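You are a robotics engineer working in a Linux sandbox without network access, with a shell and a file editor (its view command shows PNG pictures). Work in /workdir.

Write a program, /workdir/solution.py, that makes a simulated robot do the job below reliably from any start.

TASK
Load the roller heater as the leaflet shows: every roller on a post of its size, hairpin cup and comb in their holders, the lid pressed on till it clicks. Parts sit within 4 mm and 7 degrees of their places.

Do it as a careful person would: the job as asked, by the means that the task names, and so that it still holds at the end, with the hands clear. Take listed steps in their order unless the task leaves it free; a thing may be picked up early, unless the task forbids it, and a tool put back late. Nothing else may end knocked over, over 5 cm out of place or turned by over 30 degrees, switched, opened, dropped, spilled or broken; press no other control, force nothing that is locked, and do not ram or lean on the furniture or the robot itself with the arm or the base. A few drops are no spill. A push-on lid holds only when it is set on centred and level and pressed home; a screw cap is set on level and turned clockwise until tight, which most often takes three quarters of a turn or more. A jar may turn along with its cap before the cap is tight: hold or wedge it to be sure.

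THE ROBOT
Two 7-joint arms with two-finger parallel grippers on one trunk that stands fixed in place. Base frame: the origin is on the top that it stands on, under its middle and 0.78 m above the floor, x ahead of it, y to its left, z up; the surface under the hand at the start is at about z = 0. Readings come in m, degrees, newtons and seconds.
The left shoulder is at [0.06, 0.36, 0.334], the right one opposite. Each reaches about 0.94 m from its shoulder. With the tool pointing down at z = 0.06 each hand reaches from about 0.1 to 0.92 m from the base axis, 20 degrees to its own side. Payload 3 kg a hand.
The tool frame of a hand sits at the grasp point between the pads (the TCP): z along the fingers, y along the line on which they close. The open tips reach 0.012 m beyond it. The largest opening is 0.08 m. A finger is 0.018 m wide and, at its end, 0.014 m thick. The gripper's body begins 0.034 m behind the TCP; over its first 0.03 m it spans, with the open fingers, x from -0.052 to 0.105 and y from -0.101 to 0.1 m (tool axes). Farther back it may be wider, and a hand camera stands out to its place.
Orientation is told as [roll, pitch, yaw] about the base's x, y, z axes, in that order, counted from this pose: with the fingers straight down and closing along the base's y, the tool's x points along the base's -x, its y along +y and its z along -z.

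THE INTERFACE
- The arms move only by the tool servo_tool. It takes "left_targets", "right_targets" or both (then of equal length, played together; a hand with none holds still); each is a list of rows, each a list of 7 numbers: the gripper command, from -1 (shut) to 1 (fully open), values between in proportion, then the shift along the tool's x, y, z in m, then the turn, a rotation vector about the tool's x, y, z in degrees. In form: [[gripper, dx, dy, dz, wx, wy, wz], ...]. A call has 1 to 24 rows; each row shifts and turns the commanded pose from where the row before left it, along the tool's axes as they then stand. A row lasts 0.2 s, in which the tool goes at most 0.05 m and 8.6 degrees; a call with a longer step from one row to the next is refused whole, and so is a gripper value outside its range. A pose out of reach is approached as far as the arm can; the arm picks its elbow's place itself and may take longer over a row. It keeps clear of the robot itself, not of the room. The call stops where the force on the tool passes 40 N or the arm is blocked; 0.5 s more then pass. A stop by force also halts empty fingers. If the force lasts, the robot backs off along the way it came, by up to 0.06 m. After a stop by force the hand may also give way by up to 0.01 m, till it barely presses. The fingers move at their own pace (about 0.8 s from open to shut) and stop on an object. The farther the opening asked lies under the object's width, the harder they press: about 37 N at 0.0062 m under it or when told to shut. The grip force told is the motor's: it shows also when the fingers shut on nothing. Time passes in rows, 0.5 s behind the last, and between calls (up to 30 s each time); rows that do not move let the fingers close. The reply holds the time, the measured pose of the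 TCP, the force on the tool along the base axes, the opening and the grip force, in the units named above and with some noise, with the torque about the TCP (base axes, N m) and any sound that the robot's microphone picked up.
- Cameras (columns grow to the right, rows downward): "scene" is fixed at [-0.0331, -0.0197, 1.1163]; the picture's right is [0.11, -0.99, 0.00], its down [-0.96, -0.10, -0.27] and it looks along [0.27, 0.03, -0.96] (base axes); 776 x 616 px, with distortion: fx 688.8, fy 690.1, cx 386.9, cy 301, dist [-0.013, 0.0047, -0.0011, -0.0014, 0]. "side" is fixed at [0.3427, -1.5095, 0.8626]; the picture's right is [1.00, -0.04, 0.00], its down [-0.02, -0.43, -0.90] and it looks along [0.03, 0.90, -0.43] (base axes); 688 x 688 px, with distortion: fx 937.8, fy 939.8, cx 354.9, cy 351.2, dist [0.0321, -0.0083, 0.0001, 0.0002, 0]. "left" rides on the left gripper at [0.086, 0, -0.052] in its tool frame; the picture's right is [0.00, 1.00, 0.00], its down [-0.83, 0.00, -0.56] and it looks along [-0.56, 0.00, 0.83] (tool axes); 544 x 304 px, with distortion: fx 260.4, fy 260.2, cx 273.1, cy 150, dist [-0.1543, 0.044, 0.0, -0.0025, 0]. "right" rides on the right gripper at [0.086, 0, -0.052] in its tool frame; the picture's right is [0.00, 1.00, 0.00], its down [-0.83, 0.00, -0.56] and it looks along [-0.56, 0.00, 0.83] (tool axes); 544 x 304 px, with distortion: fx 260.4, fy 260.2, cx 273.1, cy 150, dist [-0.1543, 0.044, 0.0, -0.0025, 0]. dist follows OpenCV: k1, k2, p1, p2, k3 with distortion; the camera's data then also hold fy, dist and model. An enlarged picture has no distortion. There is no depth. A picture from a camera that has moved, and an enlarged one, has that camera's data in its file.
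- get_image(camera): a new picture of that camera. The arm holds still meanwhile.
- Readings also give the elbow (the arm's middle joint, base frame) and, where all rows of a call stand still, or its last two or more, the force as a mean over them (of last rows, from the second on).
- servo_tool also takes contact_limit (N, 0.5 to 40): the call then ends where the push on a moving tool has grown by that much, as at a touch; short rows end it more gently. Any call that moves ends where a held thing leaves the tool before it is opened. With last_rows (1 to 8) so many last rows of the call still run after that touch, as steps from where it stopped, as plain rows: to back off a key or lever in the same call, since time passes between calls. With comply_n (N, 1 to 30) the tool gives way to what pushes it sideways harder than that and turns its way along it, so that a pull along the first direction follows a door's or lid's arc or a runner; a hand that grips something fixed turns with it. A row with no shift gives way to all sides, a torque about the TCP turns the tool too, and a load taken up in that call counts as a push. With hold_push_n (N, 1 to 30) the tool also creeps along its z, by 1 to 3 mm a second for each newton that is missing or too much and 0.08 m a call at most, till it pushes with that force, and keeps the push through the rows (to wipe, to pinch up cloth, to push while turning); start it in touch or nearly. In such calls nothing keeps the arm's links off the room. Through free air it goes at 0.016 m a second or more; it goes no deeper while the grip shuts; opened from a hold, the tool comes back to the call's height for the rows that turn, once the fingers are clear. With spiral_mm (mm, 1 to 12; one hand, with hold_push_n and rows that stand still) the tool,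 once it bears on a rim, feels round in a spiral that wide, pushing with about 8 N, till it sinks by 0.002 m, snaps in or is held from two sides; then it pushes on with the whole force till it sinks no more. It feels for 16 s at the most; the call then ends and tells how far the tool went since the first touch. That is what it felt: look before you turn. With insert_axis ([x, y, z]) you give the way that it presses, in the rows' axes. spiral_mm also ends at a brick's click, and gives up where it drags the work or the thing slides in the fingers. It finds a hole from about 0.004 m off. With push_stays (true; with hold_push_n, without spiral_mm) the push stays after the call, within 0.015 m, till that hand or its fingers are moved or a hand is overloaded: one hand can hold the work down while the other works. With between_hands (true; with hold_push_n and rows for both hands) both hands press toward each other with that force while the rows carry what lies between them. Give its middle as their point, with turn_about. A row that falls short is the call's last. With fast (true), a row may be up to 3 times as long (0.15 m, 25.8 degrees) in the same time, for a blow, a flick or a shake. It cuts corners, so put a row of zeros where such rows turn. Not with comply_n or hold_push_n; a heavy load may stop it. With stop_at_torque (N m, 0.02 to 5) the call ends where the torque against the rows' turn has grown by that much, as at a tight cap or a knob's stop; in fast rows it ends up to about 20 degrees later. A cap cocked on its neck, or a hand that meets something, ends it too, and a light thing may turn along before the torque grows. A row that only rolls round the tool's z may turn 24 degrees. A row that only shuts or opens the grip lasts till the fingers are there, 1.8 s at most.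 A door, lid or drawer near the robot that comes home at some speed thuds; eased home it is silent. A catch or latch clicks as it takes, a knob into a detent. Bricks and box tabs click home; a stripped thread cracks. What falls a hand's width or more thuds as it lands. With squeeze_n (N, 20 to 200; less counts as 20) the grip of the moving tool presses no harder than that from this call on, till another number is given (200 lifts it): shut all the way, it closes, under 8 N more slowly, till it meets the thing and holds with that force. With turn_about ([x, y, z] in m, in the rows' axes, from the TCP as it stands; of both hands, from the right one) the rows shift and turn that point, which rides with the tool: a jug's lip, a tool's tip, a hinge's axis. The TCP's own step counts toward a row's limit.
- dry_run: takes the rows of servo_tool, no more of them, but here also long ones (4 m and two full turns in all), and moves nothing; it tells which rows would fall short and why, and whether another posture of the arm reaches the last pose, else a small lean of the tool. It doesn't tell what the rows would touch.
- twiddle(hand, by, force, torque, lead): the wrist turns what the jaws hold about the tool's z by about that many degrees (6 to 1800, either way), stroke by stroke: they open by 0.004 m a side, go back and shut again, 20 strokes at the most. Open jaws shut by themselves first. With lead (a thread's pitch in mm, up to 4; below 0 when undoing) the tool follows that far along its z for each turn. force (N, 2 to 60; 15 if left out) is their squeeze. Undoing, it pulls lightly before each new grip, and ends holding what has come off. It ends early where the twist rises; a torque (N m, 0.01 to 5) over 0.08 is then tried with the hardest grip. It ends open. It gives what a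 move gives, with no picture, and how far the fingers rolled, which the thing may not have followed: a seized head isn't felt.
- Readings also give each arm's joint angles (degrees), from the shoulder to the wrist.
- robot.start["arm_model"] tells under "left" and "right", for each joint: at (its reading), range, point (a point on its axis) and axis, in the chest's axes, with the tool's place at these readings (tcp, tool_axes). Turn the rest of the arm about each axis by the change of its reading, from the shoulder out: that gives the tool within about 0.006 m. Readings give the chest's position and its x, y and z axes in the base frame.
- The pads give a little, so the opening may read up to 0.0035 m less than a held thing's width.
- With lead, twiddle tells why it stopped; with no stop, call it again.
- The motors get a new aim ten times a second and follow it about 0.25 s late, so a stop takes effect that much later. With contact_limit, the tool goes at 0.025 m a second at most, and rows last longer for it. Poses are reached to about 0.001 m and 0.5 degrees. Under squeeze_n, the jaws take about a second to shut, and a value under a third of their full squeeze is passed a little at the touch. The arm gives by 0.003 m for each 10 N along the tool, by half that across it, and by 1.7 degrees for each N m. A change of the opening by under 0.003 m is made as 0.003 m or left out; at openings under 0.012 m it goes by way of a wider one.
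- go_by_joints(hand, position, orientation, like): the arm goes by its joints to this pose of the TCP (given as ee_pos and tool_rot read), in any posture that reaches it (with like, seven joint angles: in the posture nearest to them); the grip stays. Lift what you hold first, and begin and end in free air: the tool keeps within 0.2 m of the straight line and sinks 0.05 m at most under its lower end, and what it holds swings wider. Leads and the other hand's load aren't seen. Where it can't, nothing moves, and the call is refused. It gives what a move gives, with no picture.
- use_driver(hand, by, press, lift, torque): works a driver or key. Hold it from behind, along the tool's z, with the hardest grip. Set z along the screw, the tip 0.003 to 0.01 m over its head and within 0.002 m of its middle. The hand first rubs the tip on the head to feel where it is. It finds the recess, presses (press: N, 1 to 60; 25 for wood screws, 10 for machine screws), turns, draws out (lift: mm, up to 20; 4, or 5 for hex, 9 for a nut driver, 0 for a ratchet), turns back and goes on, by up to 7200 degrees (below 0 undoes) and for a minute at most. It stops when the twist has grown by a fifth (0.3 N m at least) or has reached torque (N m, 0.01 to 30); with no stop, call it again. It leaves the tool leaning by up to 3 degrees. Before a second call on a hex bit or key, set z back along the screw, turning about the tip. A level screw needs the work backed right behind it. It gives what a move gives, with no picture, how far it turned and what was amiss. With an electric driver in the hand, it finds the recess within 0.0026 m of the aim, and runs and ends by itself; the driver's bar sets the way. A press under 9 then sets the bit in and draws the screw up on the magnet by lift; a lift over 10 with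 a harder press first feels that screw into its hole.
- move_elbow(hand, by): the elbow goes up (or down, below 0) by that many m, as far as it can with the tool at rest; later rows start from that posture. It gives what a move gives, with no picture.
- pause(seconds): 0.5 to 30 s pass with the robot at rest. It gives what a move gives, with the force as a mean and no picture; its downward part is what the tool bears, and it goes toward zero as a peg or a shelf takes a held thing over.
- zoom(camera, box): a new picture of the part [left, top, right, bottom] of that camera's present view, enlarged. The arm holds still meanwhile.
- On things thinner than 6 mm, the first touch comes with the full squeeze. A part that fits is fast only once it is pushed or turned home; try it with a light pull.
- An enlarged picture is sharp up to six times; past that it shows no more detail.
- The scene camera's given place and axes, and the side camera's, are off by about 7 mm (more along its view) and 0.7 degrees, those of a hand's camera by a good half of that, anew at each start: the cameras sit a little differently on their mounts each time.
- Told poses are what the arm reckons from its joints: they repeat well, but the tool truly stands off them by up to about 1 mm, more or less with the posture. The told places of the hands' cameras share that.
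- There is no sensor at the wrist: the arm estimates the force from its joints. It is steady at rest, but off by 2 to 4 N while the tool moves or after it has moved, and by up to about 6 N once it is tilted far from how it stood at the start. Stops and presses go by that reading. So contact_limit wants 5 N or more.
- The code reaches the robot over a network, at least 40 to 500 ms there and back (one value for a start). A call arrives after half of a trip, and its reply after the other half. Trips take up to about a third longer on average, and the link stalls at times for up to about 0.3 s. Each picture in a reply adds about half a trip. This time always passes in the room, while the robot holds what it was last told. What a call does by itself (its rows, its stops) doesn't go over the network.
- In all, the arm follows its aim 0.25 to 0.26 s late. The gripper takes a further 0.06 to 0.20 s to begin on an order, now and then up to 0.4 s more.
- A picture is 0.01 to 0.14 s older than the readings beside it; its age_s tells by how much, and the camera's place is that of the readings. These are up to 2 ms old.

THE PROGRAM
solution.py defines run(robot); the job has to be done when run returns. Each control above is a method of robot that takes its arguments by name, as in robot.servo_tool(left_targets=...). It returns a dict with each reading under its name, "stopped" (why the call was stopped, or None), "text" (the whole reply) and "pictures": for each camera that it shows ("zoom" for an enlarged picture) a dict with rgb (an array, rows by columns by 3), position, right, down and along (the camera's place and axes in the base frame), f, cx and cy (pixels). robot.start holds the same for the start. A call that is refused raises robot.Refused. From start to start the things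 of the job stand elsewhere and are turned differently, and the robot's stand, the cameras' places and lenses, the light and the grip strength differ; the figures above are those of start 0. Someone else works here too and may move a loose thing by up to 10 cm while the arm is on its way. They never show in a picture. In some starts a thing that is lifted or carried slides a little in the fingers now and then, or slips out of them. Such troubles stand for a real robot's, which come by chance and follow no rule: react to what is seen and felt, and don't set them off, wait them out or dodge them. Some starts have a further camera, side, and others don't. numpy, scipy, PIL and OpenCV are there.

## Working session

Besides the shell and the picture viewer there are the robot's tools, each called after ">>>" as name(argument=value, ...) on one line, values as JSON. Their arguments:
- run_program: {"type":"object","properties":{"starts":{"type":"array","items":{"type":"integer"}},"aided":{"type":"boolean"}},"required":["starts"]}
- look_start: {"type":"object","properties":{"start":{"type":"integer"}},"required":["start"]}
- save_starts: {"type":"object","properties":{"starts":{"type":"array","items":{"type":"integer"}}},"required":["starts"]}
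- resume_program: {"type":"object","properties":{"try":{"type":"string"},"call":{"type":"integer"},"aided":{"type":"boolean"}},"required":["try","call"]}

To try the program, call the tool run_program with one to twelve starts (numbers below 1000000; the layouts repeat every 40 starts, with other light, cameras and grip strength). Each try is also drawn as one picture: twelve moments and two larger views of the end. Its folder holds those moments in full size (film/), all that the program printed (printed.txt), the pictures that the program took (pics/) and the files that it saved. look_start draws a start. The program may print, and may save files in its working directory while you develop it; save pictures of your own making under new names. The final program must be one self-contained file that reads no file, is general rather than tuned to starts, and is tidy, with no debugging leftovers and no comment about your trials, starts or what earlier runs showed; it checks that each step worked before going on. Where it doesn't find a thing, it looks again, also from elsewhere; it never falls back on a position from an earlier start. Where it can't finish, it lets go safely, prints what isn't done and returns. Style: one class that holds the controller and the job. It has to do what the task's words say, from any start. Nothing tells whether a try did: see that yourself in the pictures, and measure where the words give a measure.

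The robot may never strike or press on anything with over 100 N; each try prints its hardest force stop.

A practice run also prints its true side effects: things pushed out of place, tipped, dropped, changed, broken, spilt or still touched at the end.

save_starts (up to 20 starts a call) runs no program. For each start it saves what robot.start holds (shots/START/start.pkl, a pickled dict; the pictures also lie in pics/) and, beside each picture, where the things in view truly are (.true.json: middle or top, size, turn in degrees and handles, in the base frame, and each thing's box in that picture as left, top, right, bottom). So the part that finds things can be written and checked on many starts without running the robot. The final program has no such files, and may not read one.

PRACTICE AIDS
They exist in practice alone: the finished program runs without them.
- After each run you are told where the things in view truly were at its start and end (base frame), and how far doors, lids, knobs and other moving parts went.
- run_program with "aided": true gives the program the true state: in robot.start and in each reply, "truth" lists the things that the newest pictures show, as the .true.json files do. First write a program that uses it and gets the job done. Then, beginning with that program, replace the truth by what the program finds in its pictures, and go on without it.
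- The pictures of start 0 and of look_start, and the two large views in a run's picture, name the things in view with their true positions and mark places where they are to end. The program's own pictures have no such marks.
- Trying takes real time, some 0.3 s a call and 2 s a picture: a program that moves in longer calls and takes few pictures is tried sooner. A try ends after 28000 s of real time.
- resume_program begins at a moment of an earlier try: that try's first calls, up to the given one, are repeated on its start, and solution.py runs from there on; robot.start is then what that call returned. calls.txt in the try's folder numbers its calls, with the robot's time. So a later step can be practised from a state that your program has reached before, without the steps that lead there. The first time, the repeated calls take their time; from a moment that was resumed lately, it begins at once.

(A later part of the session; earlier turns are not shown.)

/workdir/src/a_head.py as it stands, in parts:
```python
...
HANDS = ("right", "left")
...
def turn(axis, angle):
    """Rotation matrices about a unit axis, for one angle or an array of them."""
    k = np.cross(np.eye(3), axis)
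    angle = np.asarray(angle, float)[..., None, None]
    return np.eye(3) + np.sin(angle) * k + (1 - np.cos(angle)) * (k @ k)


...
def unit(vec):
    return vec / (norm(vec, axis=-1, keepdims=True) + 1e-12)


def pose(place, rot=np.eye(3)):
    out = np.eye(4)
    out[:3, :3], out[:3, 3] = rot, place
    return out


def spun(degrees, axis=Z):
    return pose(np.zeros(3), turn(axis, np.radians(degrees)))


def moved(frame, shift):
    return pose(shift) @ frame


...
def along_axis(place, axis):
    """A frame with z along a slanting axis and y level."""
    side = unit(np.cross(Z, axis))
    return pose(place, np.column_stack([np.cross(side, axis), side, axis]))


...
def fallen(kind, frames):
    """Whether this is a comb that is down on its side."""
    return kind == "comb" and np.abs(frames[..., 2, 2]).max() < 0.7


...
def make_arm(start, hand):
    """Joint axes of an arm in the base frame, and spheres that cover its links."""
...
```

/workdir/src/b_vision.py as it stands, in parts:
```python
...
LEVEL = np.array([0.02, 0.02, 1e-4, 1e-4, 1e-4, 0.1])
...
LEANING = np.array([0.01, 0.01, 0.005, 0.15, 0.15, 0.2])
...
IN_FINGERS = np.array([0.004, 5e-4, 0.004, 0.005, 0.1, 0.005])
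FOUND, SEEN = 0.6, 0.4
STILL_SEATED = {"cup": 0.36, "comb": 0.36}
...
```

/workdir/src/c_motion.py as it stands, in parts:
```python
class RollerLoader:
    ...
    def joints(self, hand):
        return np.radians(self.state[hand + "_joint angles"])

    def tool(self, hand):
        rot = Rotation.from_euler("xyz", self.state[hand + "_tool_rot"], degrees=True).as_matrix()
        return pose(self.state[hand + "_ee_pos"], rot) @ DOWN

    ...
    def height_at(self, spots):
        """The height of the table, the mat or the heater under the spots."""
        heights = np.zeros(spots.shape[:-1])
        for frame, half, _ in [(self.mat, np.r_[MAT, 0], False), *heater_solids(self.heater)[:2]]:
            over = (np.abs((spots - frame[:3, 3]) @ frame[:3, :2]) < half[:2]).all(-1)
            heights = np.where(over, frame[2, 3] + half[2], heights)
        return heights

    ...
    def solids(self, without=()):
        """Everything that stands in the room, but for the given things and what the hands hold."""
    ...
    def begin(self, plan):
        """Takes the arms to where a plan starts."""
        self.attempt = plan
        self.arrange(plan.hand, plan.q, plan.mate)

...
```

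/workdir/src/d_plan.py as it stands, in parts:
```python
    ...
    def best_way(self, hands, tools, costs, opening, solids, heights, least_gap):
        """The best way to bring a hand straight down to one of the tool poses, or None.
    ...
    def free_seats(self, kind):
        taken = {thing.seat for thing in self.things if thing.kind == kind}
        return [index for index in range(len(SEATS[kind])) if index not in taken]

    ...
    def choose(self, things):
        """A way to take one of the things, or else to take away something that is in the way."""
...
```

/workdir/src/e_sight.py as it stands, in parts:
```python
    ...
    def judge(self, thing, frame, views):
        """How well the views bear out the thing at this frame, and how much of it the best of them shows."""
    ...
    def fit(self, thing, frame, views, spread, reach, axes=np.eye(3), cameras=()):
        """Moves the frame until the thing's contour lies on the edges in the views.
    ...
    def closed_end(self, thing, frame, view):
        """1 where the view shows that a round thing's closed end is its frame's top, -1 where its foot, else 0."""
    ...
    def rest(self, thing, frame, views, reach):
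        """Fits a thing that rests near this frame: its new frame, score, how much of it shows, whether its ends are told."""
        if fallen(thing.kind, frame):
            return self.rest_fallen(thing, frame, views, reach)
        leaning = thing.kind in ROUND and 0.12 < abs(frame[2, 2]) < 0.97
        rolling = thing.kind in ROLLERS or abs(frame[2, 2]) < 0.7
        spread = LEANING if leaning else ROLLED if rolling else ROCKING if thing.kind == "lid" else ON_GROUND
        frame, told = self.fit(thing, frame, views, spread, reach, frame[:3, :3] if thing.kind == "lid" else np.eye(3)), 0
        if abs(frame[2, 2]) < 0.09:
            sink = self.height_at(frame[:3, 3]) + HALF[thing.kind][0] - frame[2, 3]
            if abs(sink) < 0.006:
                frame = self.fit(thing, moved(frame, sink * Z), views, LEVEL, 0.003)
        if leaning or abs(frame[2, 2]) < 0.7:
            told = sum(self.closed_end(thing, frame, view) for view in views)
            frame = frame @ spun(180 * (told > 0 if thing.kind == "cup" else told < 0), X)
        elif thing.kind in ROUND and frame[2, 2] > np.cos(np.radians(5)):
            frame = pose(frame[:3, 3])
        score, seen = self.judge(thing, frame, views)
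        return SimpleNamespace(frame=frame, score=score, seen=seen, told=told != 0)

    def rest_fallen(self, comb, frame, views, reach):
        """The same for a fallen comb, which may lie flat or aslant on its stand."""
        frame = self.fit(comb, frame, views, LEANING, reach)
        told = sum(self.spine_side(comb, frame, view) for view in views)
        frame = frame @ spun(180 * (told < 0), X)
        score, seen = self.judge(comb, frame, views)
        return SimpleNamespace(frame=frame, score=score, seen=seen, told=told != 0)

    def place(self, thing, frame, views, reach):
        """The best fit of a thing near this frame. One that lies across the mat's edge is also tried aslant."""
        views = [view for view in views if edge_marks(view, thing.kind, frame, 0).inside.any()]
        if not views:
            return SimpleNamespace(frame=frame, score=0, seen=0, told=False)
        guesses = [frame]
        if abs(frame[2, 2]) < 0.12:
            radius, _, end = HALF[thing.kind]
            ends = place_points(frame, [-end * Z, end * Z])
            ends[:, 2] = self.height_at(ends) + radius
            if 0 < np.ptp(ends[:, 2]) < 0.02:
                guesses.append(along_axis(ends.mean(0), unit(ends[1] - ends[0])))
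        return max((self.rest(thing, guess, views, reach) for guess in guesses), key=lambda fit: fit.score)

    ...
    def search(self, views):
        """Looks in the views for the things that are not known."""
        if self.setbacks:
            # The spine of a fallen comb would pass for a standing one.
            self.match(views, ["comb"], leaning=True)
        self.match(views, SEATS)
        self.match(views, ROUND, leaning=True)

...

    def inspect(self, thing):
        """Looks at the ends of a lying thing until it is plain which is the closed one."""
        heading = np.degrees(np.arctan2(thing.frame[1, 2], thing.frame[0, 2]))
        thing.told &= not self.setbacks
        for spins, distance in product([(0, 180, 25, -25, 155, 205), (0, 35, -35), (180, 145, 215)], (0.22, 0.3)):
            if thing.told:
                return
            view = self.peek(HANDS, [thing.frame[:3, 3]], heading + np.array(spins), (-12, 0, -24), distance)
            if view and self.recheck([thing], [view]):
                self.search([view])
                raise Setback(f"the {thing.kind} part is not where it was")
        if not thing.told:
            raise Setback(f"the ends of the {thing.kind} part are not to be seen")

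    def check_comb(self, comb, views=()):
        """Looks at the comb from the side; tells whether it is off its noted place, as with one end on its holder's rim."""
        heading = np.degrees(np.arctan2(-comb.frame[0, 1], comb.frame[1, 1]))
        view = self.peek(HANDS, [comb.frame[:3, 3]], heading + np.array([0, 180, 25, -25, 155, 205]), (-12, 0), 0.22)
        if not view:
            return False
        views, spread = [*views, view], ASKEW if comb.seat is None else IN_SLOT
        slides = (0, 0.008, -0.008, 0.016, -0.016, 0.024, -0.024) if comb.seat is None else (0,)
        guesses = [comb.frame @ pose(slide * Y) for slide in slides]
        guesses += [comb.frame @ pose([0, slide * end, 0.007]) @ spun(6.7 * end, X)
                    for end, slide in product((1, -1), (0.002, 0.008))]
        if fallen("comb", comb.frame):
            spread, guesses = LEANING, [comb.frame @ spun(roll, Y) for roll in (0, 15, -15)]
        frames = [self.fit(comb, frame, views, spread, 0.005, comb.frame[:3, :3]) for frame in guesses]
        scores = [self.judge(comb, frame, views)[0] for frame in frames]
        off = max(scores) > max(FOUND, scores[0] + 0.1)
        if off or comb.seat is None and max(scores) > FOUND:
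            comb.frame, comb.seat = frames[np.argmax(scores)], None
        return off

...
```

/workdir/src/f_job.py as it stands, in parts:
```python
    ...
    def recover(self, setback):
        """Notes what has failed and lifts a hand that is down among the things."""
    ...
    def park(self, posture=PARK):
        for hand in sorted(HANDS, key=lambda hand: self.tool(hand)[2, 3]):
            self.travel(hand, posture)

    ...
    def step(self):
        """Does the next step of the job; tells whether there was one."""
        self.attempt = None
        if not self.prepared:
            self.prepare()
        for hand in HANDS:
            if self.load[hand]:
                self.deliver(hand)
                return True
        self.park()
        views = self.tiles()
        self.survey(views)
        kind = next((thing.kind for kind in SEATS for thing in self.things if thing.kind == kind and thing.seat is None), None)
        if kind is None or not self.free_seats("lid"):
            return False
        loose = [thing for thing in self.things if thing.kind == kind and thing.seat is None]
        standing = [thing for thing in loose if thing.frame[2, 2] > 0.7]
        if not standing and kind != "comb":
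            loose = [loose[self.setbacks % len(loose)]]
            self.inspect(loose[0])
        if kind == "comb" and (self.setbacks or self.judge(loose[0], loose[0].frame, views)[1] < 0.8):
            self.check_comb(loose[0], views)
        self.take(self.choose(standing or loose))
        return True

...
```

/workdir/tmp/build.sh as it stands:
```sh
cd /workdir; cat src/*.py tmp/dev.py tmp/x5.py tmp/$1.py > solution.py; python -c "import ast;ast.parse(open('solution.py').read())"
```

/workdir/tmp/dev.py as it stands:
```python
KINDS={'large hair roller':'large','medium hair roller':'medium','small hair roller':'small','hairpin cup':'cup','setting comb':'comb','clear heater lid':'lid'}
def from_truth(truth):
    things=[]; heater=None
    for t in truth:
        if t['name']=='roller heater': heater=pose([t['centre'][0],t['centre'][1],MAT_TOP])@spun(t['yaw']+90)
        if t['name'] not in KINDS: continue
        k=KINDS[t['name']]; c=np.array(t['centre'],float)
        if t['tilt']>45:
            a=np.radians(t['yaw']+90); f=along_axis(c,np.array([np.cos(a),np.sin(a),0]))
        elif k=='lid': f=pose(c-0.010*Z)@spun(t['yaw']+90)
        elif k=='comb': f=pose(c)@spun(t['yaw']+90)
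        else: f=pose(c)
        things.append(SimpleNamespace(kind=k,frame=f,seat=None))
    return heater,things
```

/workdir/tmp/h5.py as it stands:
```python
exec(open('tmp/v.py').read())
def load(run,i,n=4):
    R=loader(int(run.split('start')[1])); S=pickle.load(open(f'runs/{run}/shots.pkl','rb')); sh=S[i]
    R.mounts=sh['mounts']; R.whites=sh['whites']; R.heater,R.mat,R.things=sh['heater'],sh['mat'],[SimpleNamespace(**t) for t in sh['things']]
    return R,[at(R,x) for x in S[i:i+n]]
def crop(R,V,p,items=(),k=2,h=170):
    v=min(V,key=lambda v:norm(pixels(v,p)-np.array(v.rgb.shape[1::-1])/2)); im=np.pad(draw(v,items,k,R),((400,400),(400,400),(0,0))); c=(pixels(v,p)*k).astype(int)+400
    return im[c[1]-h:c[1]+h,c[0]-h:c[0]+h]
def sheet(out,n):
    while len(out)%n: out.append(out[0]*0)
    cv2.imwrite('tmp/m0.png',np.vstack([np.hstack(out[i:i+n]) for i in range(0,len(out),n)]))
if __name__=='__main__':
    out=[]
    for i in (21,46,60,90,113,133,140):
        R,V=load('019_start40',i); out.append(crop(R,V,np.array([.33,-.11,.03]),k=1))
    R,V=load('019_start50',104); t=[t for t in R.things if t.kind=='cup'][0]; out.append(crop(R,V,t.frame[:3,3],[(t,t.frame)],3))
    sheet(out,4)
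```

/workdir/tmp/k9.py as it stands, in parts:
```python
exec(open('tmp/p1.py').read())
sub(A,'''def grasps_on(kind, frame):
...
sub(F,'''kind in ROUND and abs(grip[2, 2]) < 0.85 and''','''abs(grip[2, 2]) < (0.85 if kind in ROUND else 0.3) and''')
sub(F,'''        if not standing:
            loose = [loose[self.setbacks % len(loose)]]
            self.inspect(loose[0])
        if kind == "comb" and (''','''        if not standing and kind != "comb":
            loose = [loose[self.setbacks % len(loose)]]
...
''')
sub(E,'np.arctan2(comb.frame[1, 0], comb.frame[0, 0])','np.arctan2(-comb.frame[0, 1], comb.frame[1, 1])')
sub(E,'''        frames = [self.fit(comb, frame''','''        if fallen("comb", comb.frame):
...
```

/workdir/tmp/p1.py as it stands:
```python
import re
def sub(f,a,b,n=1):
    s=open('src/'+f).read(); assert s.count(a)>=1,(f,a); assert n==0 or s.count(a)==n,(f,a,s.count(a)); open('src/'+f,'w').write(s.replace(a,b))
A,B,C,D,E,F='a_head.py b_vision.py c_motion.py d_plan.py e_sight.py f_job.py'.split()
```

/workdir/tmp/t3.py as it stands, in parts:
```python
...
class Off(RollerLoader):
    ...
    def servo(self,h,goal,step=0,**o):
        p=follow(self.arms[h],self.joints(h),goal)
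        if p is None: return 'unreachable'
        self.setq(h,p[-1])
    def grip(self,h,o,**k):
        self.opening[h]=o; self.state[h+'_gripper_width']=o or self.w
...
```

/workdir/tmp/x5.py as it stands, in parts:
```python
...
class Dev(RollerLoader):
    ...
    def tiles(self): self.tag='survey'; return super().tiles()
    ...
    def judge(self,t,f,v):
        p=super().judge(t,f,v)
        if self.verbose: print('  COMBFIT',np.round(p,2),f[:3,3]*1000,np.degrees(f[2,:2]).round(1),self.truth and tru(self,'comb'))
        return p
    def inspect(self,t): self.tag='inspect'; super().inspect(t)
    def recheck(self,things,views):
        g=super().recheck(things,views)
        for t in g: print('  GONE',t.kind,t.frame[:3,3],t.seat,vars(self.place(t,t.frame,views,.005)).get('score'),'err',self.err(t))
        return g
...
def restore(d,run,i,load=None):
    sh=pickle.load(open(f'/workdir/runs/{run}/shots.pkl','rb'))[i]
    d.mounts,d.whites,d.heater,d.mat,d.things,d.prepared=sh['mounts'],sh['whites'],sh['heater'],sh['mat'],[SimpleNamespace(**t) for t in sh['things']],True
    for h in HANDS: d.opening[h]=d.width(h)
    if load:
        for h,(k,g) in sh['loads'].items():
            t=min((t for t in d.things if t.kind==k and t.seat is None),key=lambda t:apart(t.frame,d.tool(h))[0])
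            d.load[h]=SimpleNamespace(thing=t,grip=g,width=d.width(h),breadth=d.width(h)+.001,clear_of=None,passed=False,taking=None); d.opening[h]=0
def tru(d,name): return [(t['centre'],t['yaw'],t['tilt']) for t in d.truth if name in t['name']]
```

```bash
cd /workdir; for r in $(ls runs | tail -2); do echo == $r; sed 's/ T=\[[^]]*\]//; s/stop=None \[\]//' runs/$r/log.txt | cut -c1-150 | grep -v SNAP | head -60; done
```

```text
== 041_start261
  #1 servo r {} t=580.4 p=[0.2269, 0.267, 0.0647] rot=[-23.9, 33.3, -104.4] F=[-1.0, 0.6, 1.7] w=0.005 g=45.2 
  #2 servo r {} t=581.7 p=[0.2267, 0.2669, 0.0646] rot=[-23.9, 33.3, -104.4] F=[-1.0, 0.6, 1.8] w=0.02 g=0.0 
  #3 servo r {} t=583.3 p=[0.227, 0.2665, 0.1442] rot=[-23.9, 33.3, -104.3] F=[-1.8, -0.6, 0.1] w=0.02 g=0.0 
SURVEY shots 0 3 missing {} seated 11
  COMBFIT [0.98 1.  ] [208.7068 319.9325  28.6133] [0.  0.2] [([0.209, 0.32, 0.029], -90.0, 0)]
  COMBFIT [0.71 1.  ] [208.6935 327.0821  28.679 ] [0. 0.] [([0.209, 0.32, 0.029], -90.0, 0)]
  COMBFIT [0.84 1.  ] [208.7526 313.932   28.7249] [0.  0.3] [([0.209, 0.32, 0.029], -90.0, 0)]
  COMBFIT [0.65 1.  ] [208.6304 335.3511  28.6735] [ 0. -0.] [([0.209, 0.32, 0.029], -90.0, 0)]
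  COMBFIT [0.83 1.  ] [208.7736 304.3306  28.6914] [-0.   0.2] [([0.209, 0.32, 0.029], -90.0, 0)]
  COMBFIT [0.61 1.  ] [208.6504 342.9304  28.7626] [0.  0.1] [([0.209, 0.32, 0.029], -90.0, 0)]
  COMBFIT [0.75 1.  ] [208.7978 298.3289  28.6502] [0.  0.3] [([0.209, 0.32, 0.029], -90.0, 0)]
  COMBFIT [0.58 1.  ] [207.8422 323.18    35.1217] [0.  6.9] [([0.209, 0.32, 0.029], -90.0, 0)]
  COMBFIT [0.58 1.  ] [207.8149 323.4165  35.3715] [0. 7.] [([0.209, 0.32, 0.029], -90.0, 0)]
  COMBFIT [0.75 1.  ] [207.82   318.1663  35.6541] [ 0.  -6.7] [([0.209, 0.32, 0.029], -90.0, 0)]
  COMBFIT [0.63 1.  ] [207.7326 312.5763  36.1254] [ 0.  -6.5] [([0.209, 0.32, 0.029], -90.0, 0)]
TAKE comb [0.2087 0.3199 0.0286]  right 11.2 0.0252 
  #15 servo r {} t=605.7 p=[0.2566, 0.2975, 0.1599] rot=[-0.1, -12.0, 155.2] F=[-1.0, 0.0, 0.8] w=0.02 g=0.1 
  SIGHT comb moved [-0.3  0.  -0.1] err [-0.6 -0.1 -0.5] [0.95 1.  ]
  #21 servo r {'contact_limit': 15} t=617.7 p=[0.2129, 0.2679, 0.0849] rot=[-9.1, 23.9, -93.6] F=[-0.4, 0.1, 1.2] w=0.02 g=0.0 
  SIGHT comb moved [ 0.6  0.  -0.1] err [-0.  -0.1 -0.6] [1.   0.87]
  #23 servo r {'contact_limit': 15} t=619.1 p=[0.2144, 0.2679, 0.0701] rot=[-9.1, 23.9, -93.6] F=[-1.0, -0.5, 1.0] w=0.02 g=0.0 
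  #24 servo r {'contact_limit': 10} t=620.8 p=[0.2146, 0.2682, 0.0451] rot=[-9.1, 23.9, -93.6] F=[-2.0, 0.1, 1.1] w=0.02 g=0.0 
  #25 servo r {'squeeze_n': 40} t=622.2 p=[0.2145, 0.2679, 0.0451] rot=[-8.6, 24.1, -93.4] F=[-2.4, 0.1, 1.5] w=0.005 g=45.0 
  #26 servo r {} t=623.8 p=[0.2134, 0.267, 0.1555] rot=[-8.6, 24.0, -93.4] F=[0.3, -0.9, 0.5] w=0.005 g=45.3 
SEAT right 0 0.003 5.2 0.0066
  LOAD comb slid [0. 0. 0.] 0.0 err [ 0.3  0.5 -1.2] [0.95 0.73]
  #30 servo r {} t=631.8 p=[0.2084, 0.1375, 0.1681] rot=[0.0, 24.2, 90.2] F=[1.3, 0.8, 0.3] w=0.005 g=45.2 
  #31 servo r {'contact_limit': 15} t=634.8 p=[0.2088, 0.1345, 0.1083] rot=[-0.1, 30.1, 90.1] F=[-0.1, 0.9, 0.7] w=0.005 g=44.2 
  #32 servo r {'contact_limit': 6} t=637.6 p=[0.2082, 0.1342, 0.0876] rot=[-0.1, 30.1, 90.1] F=[0.0, 0.0, 0.5] w=0.005 g=44.9 
  #33 servo r {'contact_limit': 5} t=641.5 p=[0.2085, 0.1422, 0.0869] rot=[-0.1, 30.3, 90.1] F=[1.0, -1.3, 0.2] w=0.005 g=45.3 stop=stopped in row 16 
  #34 servo r {'contact_limit': 7} t=642.7 p=[0.2084, 0.1386, 0.0866] rot=[0.2, 24.1, 90.3] F=[0.5, 0.0, 0.1] w=0.005 g=45.0 
  #35 servo r {'contact_limit': 7} t=643.7 p=[0.2086, 0.1387, 0.083] rot=[0.2, 24.1, 90.2] F=[0.6, 0.0, 0.7] w=0.005 g=45.3 
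  THREAD [0.1 1.3 2.7]
  #36 servo r {} t=644.8 p=[0.2086, 0.1388, 0.0831] rot=[0.2, 24.1, 90.2] F=[0.6, 0.0, 0.9] w=0.011 g=0.1 
  #37 servo r {} t=645.8 p=[0.2083, 0.1388, 0.133] rot=[0.1, 24.1, 90.3] F=[0.0, 0.6, -0.7] w=0.011 g=0.1 
  COMBFIT [0.8 1. ] [208.5951  86.1407  62.9621] [ 0. -0.] [([0.209, 0.086, 0.063], 90.0, 0)]
  COMBFIT [0.05 1.  ] [208.5983  88.3888  69.9746] [0.  6.7] [([0.209, 0.086, 0.063], 90.0, 0)]
  COMBFIT [0.05 1.  ] [208.5968  89.5187  69.9815] [0.  6.7] [([0.209, 0.086, 0.063], 90.0, 0)]
  COMBFIT [0.09 1.  ] [208.604   83.902   69.9764] [ 0.  -6.7] [([0.209, 0.086, 0.063], 90.0, 0)]
  COMBFIT [0.06 1.  ] [208.6126  77.6615  69.9761] [ 0.  -6.7] [([0.209, 0.086, 0.063], 90.0, 0)]
The comb [([0.209, 0.086, 0.063], 90.0, 0)]
== 042_start261
  #1 servo r {} t=580.6 p=[0.2408, 0.2596, 0.093] rot=[-16.7, 34.4, -93.5] F=[-0.7, 0.7, 1.7] w=0.005 g=45.2 stop=stopped in row 5 (right hand): the f
  #2 servo r {} t=581.9 p=[0.2408, 0.2596, 0.093] rot=[-16.6, 34.4, -93.4] F=[-0.7, 0.8, 1.8] w=0.02 g=0.0 
  #3 servo r {} t=583.3 p=[0.241, 0.2589, 0.1732] rot=[-16.6, 34.3, -93.5] F=[-2.0, -0.5, -0.2] w=0.02 g=0.0 
  GONE comb [0.2093 0.3193 0.029 ] None 0.09452931068734209 err [-18.7   7.3  -0. ]
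SURVEY shots 0 3 missing {} seated 11
  COMBFIT [1. 1.] [226.7485 312.1619  28.1235] [-0.   0.1] [([0.228, 0.312, 0.029], -85.0, 0)]
  COMBFIT [0.72 1.  ] [226.2801 318.2112  28.0664] [-0.   0.2] [([0.228, 0.312, 0.029], -85.0, 0)]
  COMBFIT [0.83 1.  ] [227.0222 309.0242  28.0829] [0.  0.2] [([0.228, 0.312, 0.029], -85.0, 0)]
  COMBFIT [0.68 1.  ] [225.7229 324.7709  28.1685] [-0.   0.2] [([0.228, 0.312, 0.029], -85.0, 0)]
  COMBFIT [0.76 1.  ] [227.938  298.0163  28.0638] [0.  0.3] [([0.228, 0.312, 0.029], -85.0, 0)]
  COMBFIT [0.65 1.  ] [224.9819 333.8194  28.1941] [-0.   0.2] [([0.228, 0.312, 0.029], -85.0, 0)]
  COMBFIT [0.68 1.  ] [228.5037 290.8795  28.002 ] [0.  0.3] [([0.228, 0.312, 0.029], -85.0, 0)]
  COMBFIT [0.56 1.  ] [225.2504 315.0847  35.1384] [0.  6.9] [([0.228, 0.312, 0.029], -85.0, 0)]
  COMBFIT [0.57 1.  ] [225.1433 315.8868  35.3865] [0.  6.9] [([0.228, 0.312, 0.029], -85.0, 0)]
  COMBFIT [0.73 1.  ] [225.5605 309.9956  35.634 ] [ 0.  -6.7] [([0.228, 0.312, 0.029], -85.0, 0)]
  COMBFIT [0.66 1.  ] [225.6692 307.2202  36.2928] [ 0.  -6.4] [([0.228, 0.312, 0.029], -85.0, 0)]
TAKE comb [0.2267 0.3122 0.0281]  right 7.3 0.0048 
  #15 servo r {} t=605.6 p=[0.2756, 0.2929, 0.1598] rot=[0.1, -12.0, 159.8] F=[0.4, 0.2, 0.0] w=0.02 g=0.0 
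  SIGHT comb moved [1.  0.1 0. ] err [-0.3  0.2 -0.9] [1. 1.]
  #22 servo r {'contact_limit': 15} t=620.5 p=[0.2321, 0.2611, 0.0852] rot=[0.1, -0.1, 94.6] F=[-1.2, 0.0, 1.1] w=0.02 g=0.1 
  SIGHT comb moved [-0.1 -0.  -0. ] err [-0.4  0.2 -0.9] [0.92 1.  ]
  #24 servo r {'contact_limit': 15} t=621.9 p=[0.2321, 0.2607, 0.0696] rot=[0.1, -0.1, 94.6] F=[-1.6, -0.4, 0.5] w=0.02 g=0.2 
  #25 servo r {'contact_limit': 10} t=623.6 p=[0.2322, 0.2611, 0.0452] rot=[0.1, -0.1, 94.6] F=[0.6, 0.0, 0.8] w=0.02 g=0.2 
  #26 servo r {'squeeze_n': 40} t=625.0 p=[0.232, 0.2611, 0.0451] rot=[0.1, -0.1, 94.6] F=[0.6, -0.3, 0.9] w=0.0042 g=45.0 
  #27 servo r {} t=626.6 p=[0.2312, 0.2599, 0.1554] rot=[0.1, 0.0, 94.6] F=[-0.2, -0.2, -0.1] w=0.0042 g=44.9 
SEAT right 0 0.003 3.3 0.0061
  LOAD comb slid [0. 0. 0.] 0.0 err [ 0.6 -0.7 -1.1] [1.   0.19]
  #30 servo r {} t=629.9 p=[0.2085, 0.0344, 0.1681] rot=[0.1, 0.1, 90.0] F=[-0.4, 0.0, 1.1] w=0.0042 g=45.2 
  #31 servo r {'contact_limit': 15} t=632.9 p=[0.2085, 0.0371, 0.1077] rot=[0.1, -5.8, 90.0] F=[-0.5, -0.3, 1.7] w=0.0042 g=45.0 
  #32 servo r {'contact_limit': 6} t=635.8 p=[0.2089, 0.0372, 0.088] rot=[0.1, -5.8, 90.0] F=[-1.0, -0.8, 0.5] w=0.0042 g=45.2 
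  #33 servo r {'contact_limit': 5} t=639.6 p=[0.209, 0.0286, 0.0886] rot=[-0.1, -6.2, 90.0] F=[-0.1, 0.4, 0.4] w=0.0042 g=45.1 stop=stopped in row 16 
  #34 servo r {'contact_limit': 7} t=640.9 p=[0.2085, 0.0328, 0.0871] rot=[-0.1, 0.0, 90.0] F=[-0.2, -0.9, 0.0] w=0.0042 g=45.1 
  #35 servo r {'contact_limit': 7} t=641.9 p=[0.2087, 0.033, 0.0831] rot=[-0.1, -0.1, 90.0] F=[-0.8, -0.8, 0.6] w=0.0042 g=44.9 
  THREAD [ 0.  -1.2  3. ]
  #36 servo r {} t=643.0 p=[0.2087, 0.033, 0.0831] rot=[-0.1, -0.1, 90.0] F=[-0.8, -0.8, 0.7] w=0.0122 g=0.0 
  #37 servo r {} t=644.2 p=[0.2084, 0.0327, 0.1334] rot=[-0.1, -0.1, 90.0] F=[-1.1, -0.3, 0.3] w=0.0122 g=0.1 
  COMBFIT [0.72 1.  ] [208.6002  85.2282  62.9647] [ 0. -0.] [([0.209, 0.085, 0.063], -90.0, 0)]
  COMBFIT [0.05 1.  ] [208.6     87.4469  69.9764] [0.  6.7] [([0.209, 0.085, 0.063], -90.0, 0)]
  COMBFIT [0.04 1.  ] [208.5898  93.9092  69.9743] [0.  6.7] [([0.209, 0.085, 0.063], -90.0, 0)]
  COMBFIT [0.08 1.  ] [208.6045  83.21    69.9748] [ 0.  -6.7] [([0.209, 0.085, 0.063], -90.0, 0)]
  COMBFIT [0.05 1.  ] [208.611   78.7745  69.9776] [ 0.  -6.7] [([0.209, 0.085, 0.063], -90.0, 0)]
The comb [([0.209, 0.085, 0.063], -90.0, 0)]
```

```bash
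cd /workdir; cat > tmp/m_k5.py <<'E'
def MAIN(d):
    import json,os
    run,i,ks=json.load(open('/workdir/tmp/arg.json'))
    s=int(run.split('start')[1])
    st0=pickle.load(open(f'/workdir/shots/{s%40}/start.pkl','rb')); d.arms={h:make_arm(st0,h) for h in HANDS}
    first=pickle.load(open(f'/workdir/runs/{run}/shots.pkl','rb'))[0]['pic']
    d.robot.start=dict(d.robot.start,pictures={'scene':first})
    restore(d,run,i,False)
    h=min(HANDS,key=d.width); d.opening[h]=0; T=d.tool(h); q=d.joints(h); comb=[t for t in d.things if t.kind=='comb'][0]
    F=moved(comb.frame,.11*Z); G=inv(T)@F
    for n,k in enumerate(ks):
        f=pose(F[:3,3]+k[:3],turn(Z,np.radians(k[4]))@turn(Y,np.radians(k[3]))@F[:3,:3])
        if n:
            G=d.load[h].grip; p=d.best_way([h],[f@spun(a)@inv(G) for a in (0,180)],np.zeros(2),.02,d.solids(),(0.02,),0)
            d.begin(p); d.servo(h,p.goal)
        else: d.servo(h,f@inv(G))
        d.load[h]=None; d.grip(h,.02); d.servo(h,moved(d.tool(h),.03*Z)); d.setbacks=1; d.failures=[]
        d.park(); d.tiles(); print('The drop',k,tru(d,'comb'))
        for _ in range(14):
            try: d.step()
            except Setback as e: d.recover(e); print('The comb',tru(d,'comb'))
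            hs=[x for x in HANDS if d.load[x] and d.load[x].thing.kind=='comb' and abs(d.load[x].grip[1,2])<.7]
            if not d.free_seats('comb') or d.setbacks>5 or hs and n<len(ks)-1: break
        if not hs: break
        h=hs[0]
    d.park(); d.tiles(); print('The comb',tru(d,'comb'))
E
sed -i "s/if self.verbose: print('  COMBFIT'/if self.verbose and (p[0]>.85 or fallen('comb',f)): print('  COMBFIT'/; s/np.degrees(f\[2,:2\]).round(1)/np.degrees(f[2,:3]).round(1)/" tmp/x5.py
sh tmp/build.sh m_k5; echo '["032_start261",103,[[0.035,-0.01,-0.03,10,8],[0.005,0,-0.03,8,0],[0.006,0,-0.03,6,0]]]' > tmp/arg.json
```

```text
(no output)
```

>>> resume_program(try="032_start261", call=343, aided=true)

```text
start 261: the program ran to its end; ended at 678 s after 67 calls; force stops 0; side effects: none; picture: runs/043_start261/film.png
truly, at the start (base frame, m): roller heater middle [0.295, 0.04, 0.052], turned -90.0 degrees; large hair roller middle [0.267, -0.334, 0.04], turned 163.0 degrees; large hair roller middle [0.282, -0.155, 0.04], turned -90.0 degrees; large hair roller middle [0.354, -0.227, 0.04], turned -90.0 degrees; large hair roller middle [0.426, -0.155, 0.04], turned -90.0 degrees; medium hair roller middle [0.21, -0.155, 0.04], turned -90.0 degrees; medium hair roller middle [0.283, -0.298, 0.04], turned -89.0 degrees; medium hair roller middle [0.426, -0.227, 0.04], turned -90.0 degrees; small hair roller middle [0.192, -0.392, 0.04], turned -127.0 degrees; small hair roller middle [0.146, -0.193, 0.031], turned -121.0 degrees; small hair roller middle [0.354, -0.155, 0.04], turned -90.0 degrees; hairpin cup middle [0.354, -0.299, 0.032], turned -90.0 degrees; setting comb middle [0.21, 0.32, 0.029], turned -90.0 degrees; clear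 heater lid middle [0.355, 0.342, 0.062], turned -90.0 degrees; leaflet middle [0.61, 0.04, 0.133], turned -90.0 degrees; iron heat dial middle [0.445, -0.485, 0.085], turned to 0.0 degrees (shut 0.0, open 270.0)
truly, at the end (base frame, m): roller heater middle [0.295, 0.04, 0.052], turned -90.0 degrees; large hair roller middle [0.367, 0.134, 0.081], turned -122.0 degrees; large hair roller middle [0.368, 0.072, 0.081], turned -90.0 degrees; large hair roller middle [0.367, 0.01, 0.081], turned -74.0 degrees; large hair roller middle [0.367, -0.052, 0.081], turned -90.0 degrees; medium hair roller middle [0.314, 0.019, 0.081], turned -15.0 degrees; medium hair roller middle [0.312, 0.134, 0.081], turned 1.0 degrees; medium hair roller middle [0.312, 0.077, 0.081], turned 45.0 degrees; small hair roller middle [0.262, 0.019, 0.081], turned 157.0 degrees; small hair roller middle [0.263, 0.076, 0.081], turned -31.0 degrees; small hair roller middle [0.262, 0.133, 0.081], turned 16.0 degrees; hairpin cup middle [0.288, -0.046, 0.073], turned -105.0 degrees; setting comb middle [0.27, 0.313, 0.012], turned -83.0 degrees; clear heater lid middle [0.413, 0.352, 0.061], turned -90.0 degrees; case lid middle [0.589, -0.85, 0.282], turned to 102.0 degrees (shut 0.0, open 102.0)
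truly, parts that move: iron heat dial turns from 0 (shut) to 270 (open) degrees: 0 at the start, 0 to 0 on the way, 0 at the end; case lid turns from 0 (shut) to 102 (open) degrees: 102 at the start, 102 to 102 on the way, 102 at the end
The drop [0.035, -0.01, -0.03, 10, 8] [([0.27, 0.313, 0.012], -83.0, 90)]
Setback: no way to take the comb part
The comb [([0.27, 0.313, 0.012], -83.0, 90)]
Setback: no way to take the comb part
The comb [([0.27, 0.313, 0.012], -83.0, 90)]
Setback: no way to take the comb part
The comb [([0.27, 0.313, 0.012], -83.0, 90)]
Setback: no way to take the comb part
The comb [([0.27, 0.313, 0.012], -83.0, 90)]
Setback: no way to take the comb part
The comb [([0.27, 0.313, 0.012], -83.0, 90)]
The comb [([0.27, 0.313, 0.012], -83.0, 90)]
```

```bash
cd /workdir; for r in $(ls runs | tail -1); do echo == $r; sed 's/ T=\[[^]]*\]//; s/stop=None \[\]//' runs/$r/log.txt | cut -c1-150 | grep -vE "SNAP|servo . \{\}" | head -80; done
```

```text
== 043_start261
The drop [0.035, -0.01, -0.03, 10, 8] [([0.27, 0.313, 0.012], -83.0, 90)]
  GONE comb [0.2093 0.3193 0.029 ] None 0.11559660866924842 err [-60.7   6.3  17. ]
SURVEY shots 4 7 missing {} seated 11
  COMBFIT [0.92 1.  ] [270.6193 315.6631   6.3919] [-55.8   0.4 -13.1] [([0.27, 0.313, 0.012], -83.0, 90)]
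  COMBFIT [0.76 1.  ] [269.0762 313.1344  14.6386] [-55.3  -1.5 -15. ] [([0.27, 0.313, 0.012], -83.0, 90)]
  COMBFIT [0.92 1.  ] [270.5173 315.5777   6.6001] [-56.1   0.3 -11.8] [([0.27, 0.313, 0.012], -83.0, 90)]
Setback: no way to take the comb part
The comb [([0.27, 0.313, 0.012], -83.0, 90)]
SURVEY shots 9 12 missing {} seated 11
  COMBFIT [0.92 1.  ] [270.554  315.5846   6.741 ] [-55.7   0.3 -13.2] [([0.27, 0.313, 0.012], -83.0, 90)]
  COMBFIT [0.92 1.  ] [270.5976 315.6186   6.6545] [-55.5   0.4 -14.1] [([0.27, 0.313, 0.012], -83.0, 90)]
  COMBFIT [0.92 1.  ] [270.4958 315.567    6.8252] [-56.    0.1 -12.1] [([0.27, 0.313, 0.012], -83.0, 90)]
Setback: no way to take the comb part
The comb [([0.27, 0.313, 0.012], -83.0, 90)]
SURVEY shots 14 17 missing {} seated 11
  COMBFIT [0.94 1.  ] [270.4741 315.8235   6.9697] [-55.7  -0.4 -13.3] [([0.27, 0.313, 0.012], -83.0, 90)]
  COMBFIT [0.94 1.  ] [270.518  315.883    6.8894] [-55.5  -0.3 -14.2] [([0.27, 0.313, 0.012], -83.0, 90)]
  COMBFIT [0.94 1.  ] [270.4238 315.716    7.0992] [-56.   -0.6 -12.3] [([0.27, 0.313, 0.012], -83.0, 90)]
Setback: no way to take the comb part
The comb [([0.27, 0.313, 0.012], -83.0, 90)]
SURVEY shots 19 22 missing {} seated 11
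  COMBFIT [0.98 1.  ] [269.5288 314.1332  12.1538] [-55.5  -0.8 -14.3] [([0.27, 0.313, 0.012], -83.0, 90)]
  COMBFIT [0.97 1.  ] [269.5802 314.1203  12.0042] [-55.3  -0.6 -14.8] [([0.27, 0.313, 0.012], -83.0, 90)]
  COMBFIT [0.98 1.  ] [269.4756 314.1333  12.3501] [-55.7  -1.1 -13.5] [([0.27, 0.313, 0.012], -83.0, 90)]
Setback: no way to take the comb part
The comb [([0.27, 0.313, 0.012], -83.0, 90)]
SURVEY shots 24 27 missing {} seated 11
  COMBFIT [0.93 1.  ] [269.1352 313.4796  14.2038] [-55.5  -1.  -14.2] [([0.27, 0.313, 0.012], -83.0, 90)]
  COMBFIT [0.93 1.  ] [269.1635 313.5194  14.0798] [-55.3  -0.8 -14.8] [([0.27, 0.313, 0.012], -83.0, 90)]
  COMBFIT [0.93 1.  ] [269.1452 313.4513  14.1717] [-55.7  -1.1 -13.6] [([0.27, 0.313, 0.012], -83.0, 90)]
Setback: no way to take the comb part
The comb [([0.27, 0.313, 0.012], -83.0, 90)]
The comb [([0.27, 0.313, 0.012], -83.0, 90)]
```

```bash
cd /workdir; ls runs | tail -2; cat > tmp/k10.py <<'E'
__name__='x'; exec(open('tmp/h5.py').read())
out=[]; run='043_start261'
for i in (4,14,19):
    R,V=load(run,i,5)
    S=pickle.load(open(f'runs/{run}/shots.pkl','rb'))
    comb=SimpleNamespace(**[t for t in S[i+5]['things'] if t['kind']=='comb'][0]); R.things=[t for t in R.things if t.kind!='comb']+[comb]
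    print(comb.frame[:3,3],comb.frame[:3,2], R.judge(comb,comb.frame,V[:4]), R.judge(comb,comb.frame,V[4:]))
    out.append(crop(R,V[4:],comb.frame[:3,3],[(comb,comb.frame)],3,220))
out.append(crop(R,V[:4],comb.frame[:3,3],[(comb,comb.frame)],2,220))
sheet(out,4)
E
OMP_NUM_THREADS=1 python tmp/k10.py
```

```text
042_start261
043_start261
[0.27 0.32 0.01] [ 0.97  0.13 -0.23] (np.float64(1.0), np.float64(1.0)) (np.float64(0.6075831425198895), np.float64(0.6))
[0.27 0.32 0.01] [ 0.97  0.12 -0.21] (np.float64(1.0), np.float64(1.0)) (np.float64(0.6897337190325495), np.float64(0.525))
[0.27 0.31 0.01] [ 0.96  0.12 -0.25] (np.float64(0.975), np.float64(1.0)) (np.float64(0.975), np.float64(1.0))
```

View /workdir/tmp/m0.png

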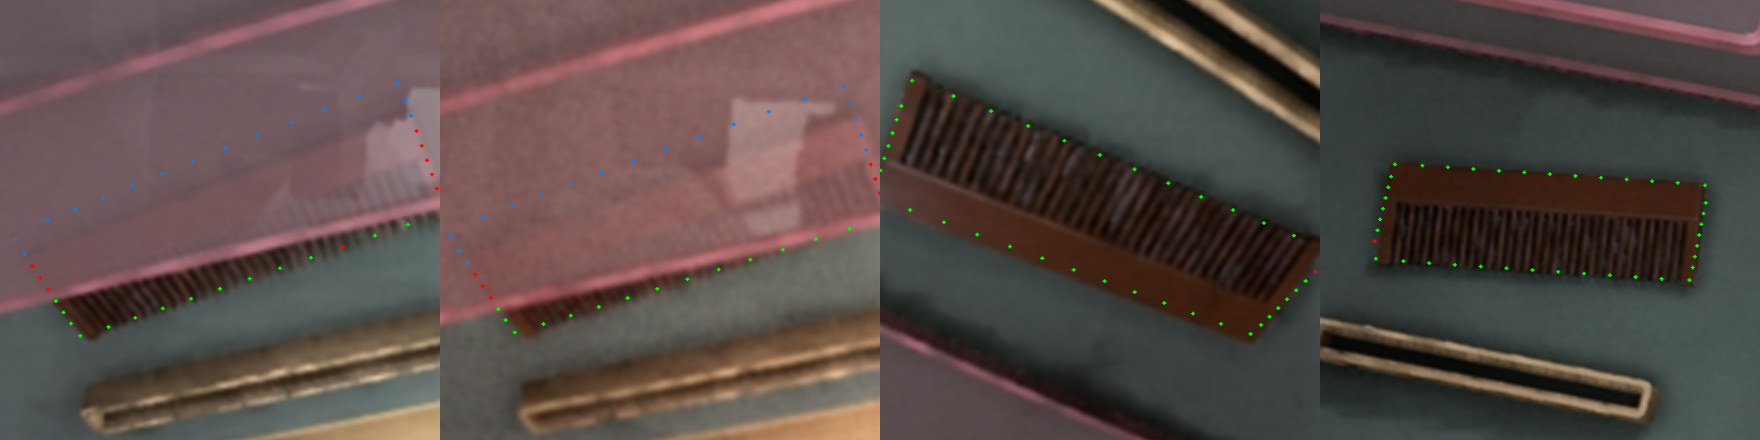

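```bash
cd /workdir; cat > tmp/k11.py <<'E'
exec(open('tmp/p1.py').read())
s=open('src/'+E).read(); a=s.index('    def rest_fallen'); b=s.index('    def place(self, thing'); open('src/'+E,'w').write(s[:a]+s[b:])
sub(E,'''        if fallen(thing.kind, frame):
            return self.rest_fallen(thing, frame, views, reach)
''','')
sub(E,'''        frame, told = self.fit(thing, frame, views, spread, reach''','''        spread, tell = (LEVEL, self.spine_side) if fallen(thing.kind, frame) else (spread, self.closed_end)
        frame, told = self.fit(thing, frame, views, spread, reach''')
sub(E,'''told = sum(self.closed_end(thing, frame, view) for view in views)''','''told = sum(tell(thing, frame, view) for view in views)''')
sub(E,'''        """The best fit of a thing near this frame. One that lies across the mat's edge is also tried aslant."""''',
'''        """The best fit of a thing near this frame. One that lies is also tried aslant, on the mat's edge or on its stand."""''')
sub(E,'''        if abs(frame[2, 2]) < 0.12:
''','''        if fallen(thing.kind, frame):
            flat = along_axis([*frame[:2, 3], self.height_at(frame[:3, 3])], unit(frame[:3, 2] * [1, 1, 0]))
            guesses = [moved(flat, height * Z) @ spun(tilt, Y) for height, tilt in COMB_RESTS]
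        elif abs(frame[2, 2]) < 0.12:
''')
sub(B,'''FOUND, SEEN = ''','''# Heights and tilts of a fallen comb: flat on the ground, aslant on its stand, and on top of that.
COMB_RESTS = ((0.0025, 0), (0.009, 18), (0.009, -18), (0.015, 0))
FOUND, SEEN = ''')
sub(E,'''        if fallen("comb", comb.frame):
            spread, guesses = LEANING, [comb.frame @ spun(roll, Y) for roll in (0, 15, -15)]
''','')
sub(E,'np.arctan2(-comb.frame[0, 1], comb.frame[1, 1])','np.arctan2(comb.frame[1, 0], comb.frame[0, 0])')
sub(E,'''    def inspect(self, thing):
        """Looks at the ends of a lying thing until it is plain which is the closed one."""
        heading = np.degrees(np.arctan2(thing.frame[1, 2], thing.frame[0, 2]))
''','''    def inspect(self, thing, views):
        """Looks along a lying thing until it is plain where its top is."""
        length, views = (thing.frame[:3, 1], views) if thing.kind == "comb" else (thing.frame[:3, 2], [])
        heading = np.degrees(np.arctan2(length[1], length[0]))
''')
sub(E,'if view and self.recheck([thing], [view]):','if view and self.recheck([thing], [*views, view]):')
sub(F,'''        if not standing and kind != "comb":
            loose = [loose[self.setbacks % len(loose)]]
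            self.inspect(loose[0])
        if kind == "comb" and (''','''        if not standing:
            loose = [loose[self.setbacks % len(loose)]]
            self.inspect(loose[0], views)
        elif kind == "comb" and (''')
E
python tmp/k11.py; sed -i "s/def inspect(self,t): self.tag='inspect'; super().inspect(t)/def inspect(self,t,v): self.tag='inspect'; super().inspect(t,v); print('  INSPECT',t.frame[:3,3],t.frame[:3,2],self.err(t))/" tmp/x5.py
cat > tmp/k12.py <<'E'
__name__='x'; exec(open('tmp/h5.py').read())
for run,i,n in (('037_start261',0,4),('038_start261',0,4),('039_start261',0,4),('043_start261',4,4),('043_start261',19,5)):
    R,V=load(run,i,n); R.setbacks=1
    c=[t for t in pickle.load(open(f'runs/{run}/shots.pkl','rb'))[i]['truth'] if 'comb' in t['name']][0]
    R.things=[t for t in R.things if t.kind!='comb']; R.search(V)
    comb=[t for t in R.things if t.kind=='comb'][0]
    print(run,c['centre'],c['yaw'],c['tilt'],'found',comb.frame[:3,3]*1000,comb.frame[:3,2],comb.told,np.round(R.judge(comb,comb.frame,V),2))
    flat = along_axis([*comb.frame[:2, 3], .009], unit(comb.frame[:3, 2] * [1, 1, 0]))
    print('   ',[round(float(R.rest(comb,moved(flat,h*Z)@spun(t,Y),V,.005).score),2) for h,t in COMB_RESTS])
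    if n==4:
        try: t0=time.time(); p=R.choose([comb]); print('    plan',p.thing.kind,p.hand,p.cost,p.gap,p.goal[:3,3],time.time()-t0)
        except Setback as e: print('   ',e)
E
OMP_NUM_THREADS=1 python tmp/k12.py
```

```text
037_start261 [0.235, 0.318, 0.018] -91.0 108 found [232.73 322.82  11.5 ] [ 1.  0. -0.] True [0.81 1.  ]
    [0.74, 0.67, 0.66, 0.76]
    no way to take the comb part
038_start261 [0.206, 0.31, 0.024] -83.0 90 found [204.83 312.48  18.  ] [-0.94 -0.11  0.31] True [0.96 1.  ]
    [0.84, 0.77, 0.96, 0.75]
    no way to take the comb part
039_start261 [0.235, 0.319, 0.018] -92.0 108 found [231.28 317.98  24.  ] [ 1.   -0.02 -0.  ] True [0.74 1.  ]
    [0.74, 0.66, 0.65, 0.74]
    no way to take the comb part
043_start261 [0.27, 0.313, 0.012] -83.0 90 found [268.61 311.81  18.  ] [ 0.94  0.12 -0.31] True [0.88 1.  ]
    [0.78, 0.88, 0.65, 0.47]
    plan lid right 10.864136163641536 0.030723976611158006 [0.41 0.35 0.11] 0.14222931861877441
043_start261 [0.27, 0.313, 0.012] -83.0 90 found [268.86 311.75  18.  ] [ 0.94  0.12 -0.31] True [0.77 1.  ]
    [0.76, 0.77, 0.55, 0.48]
```

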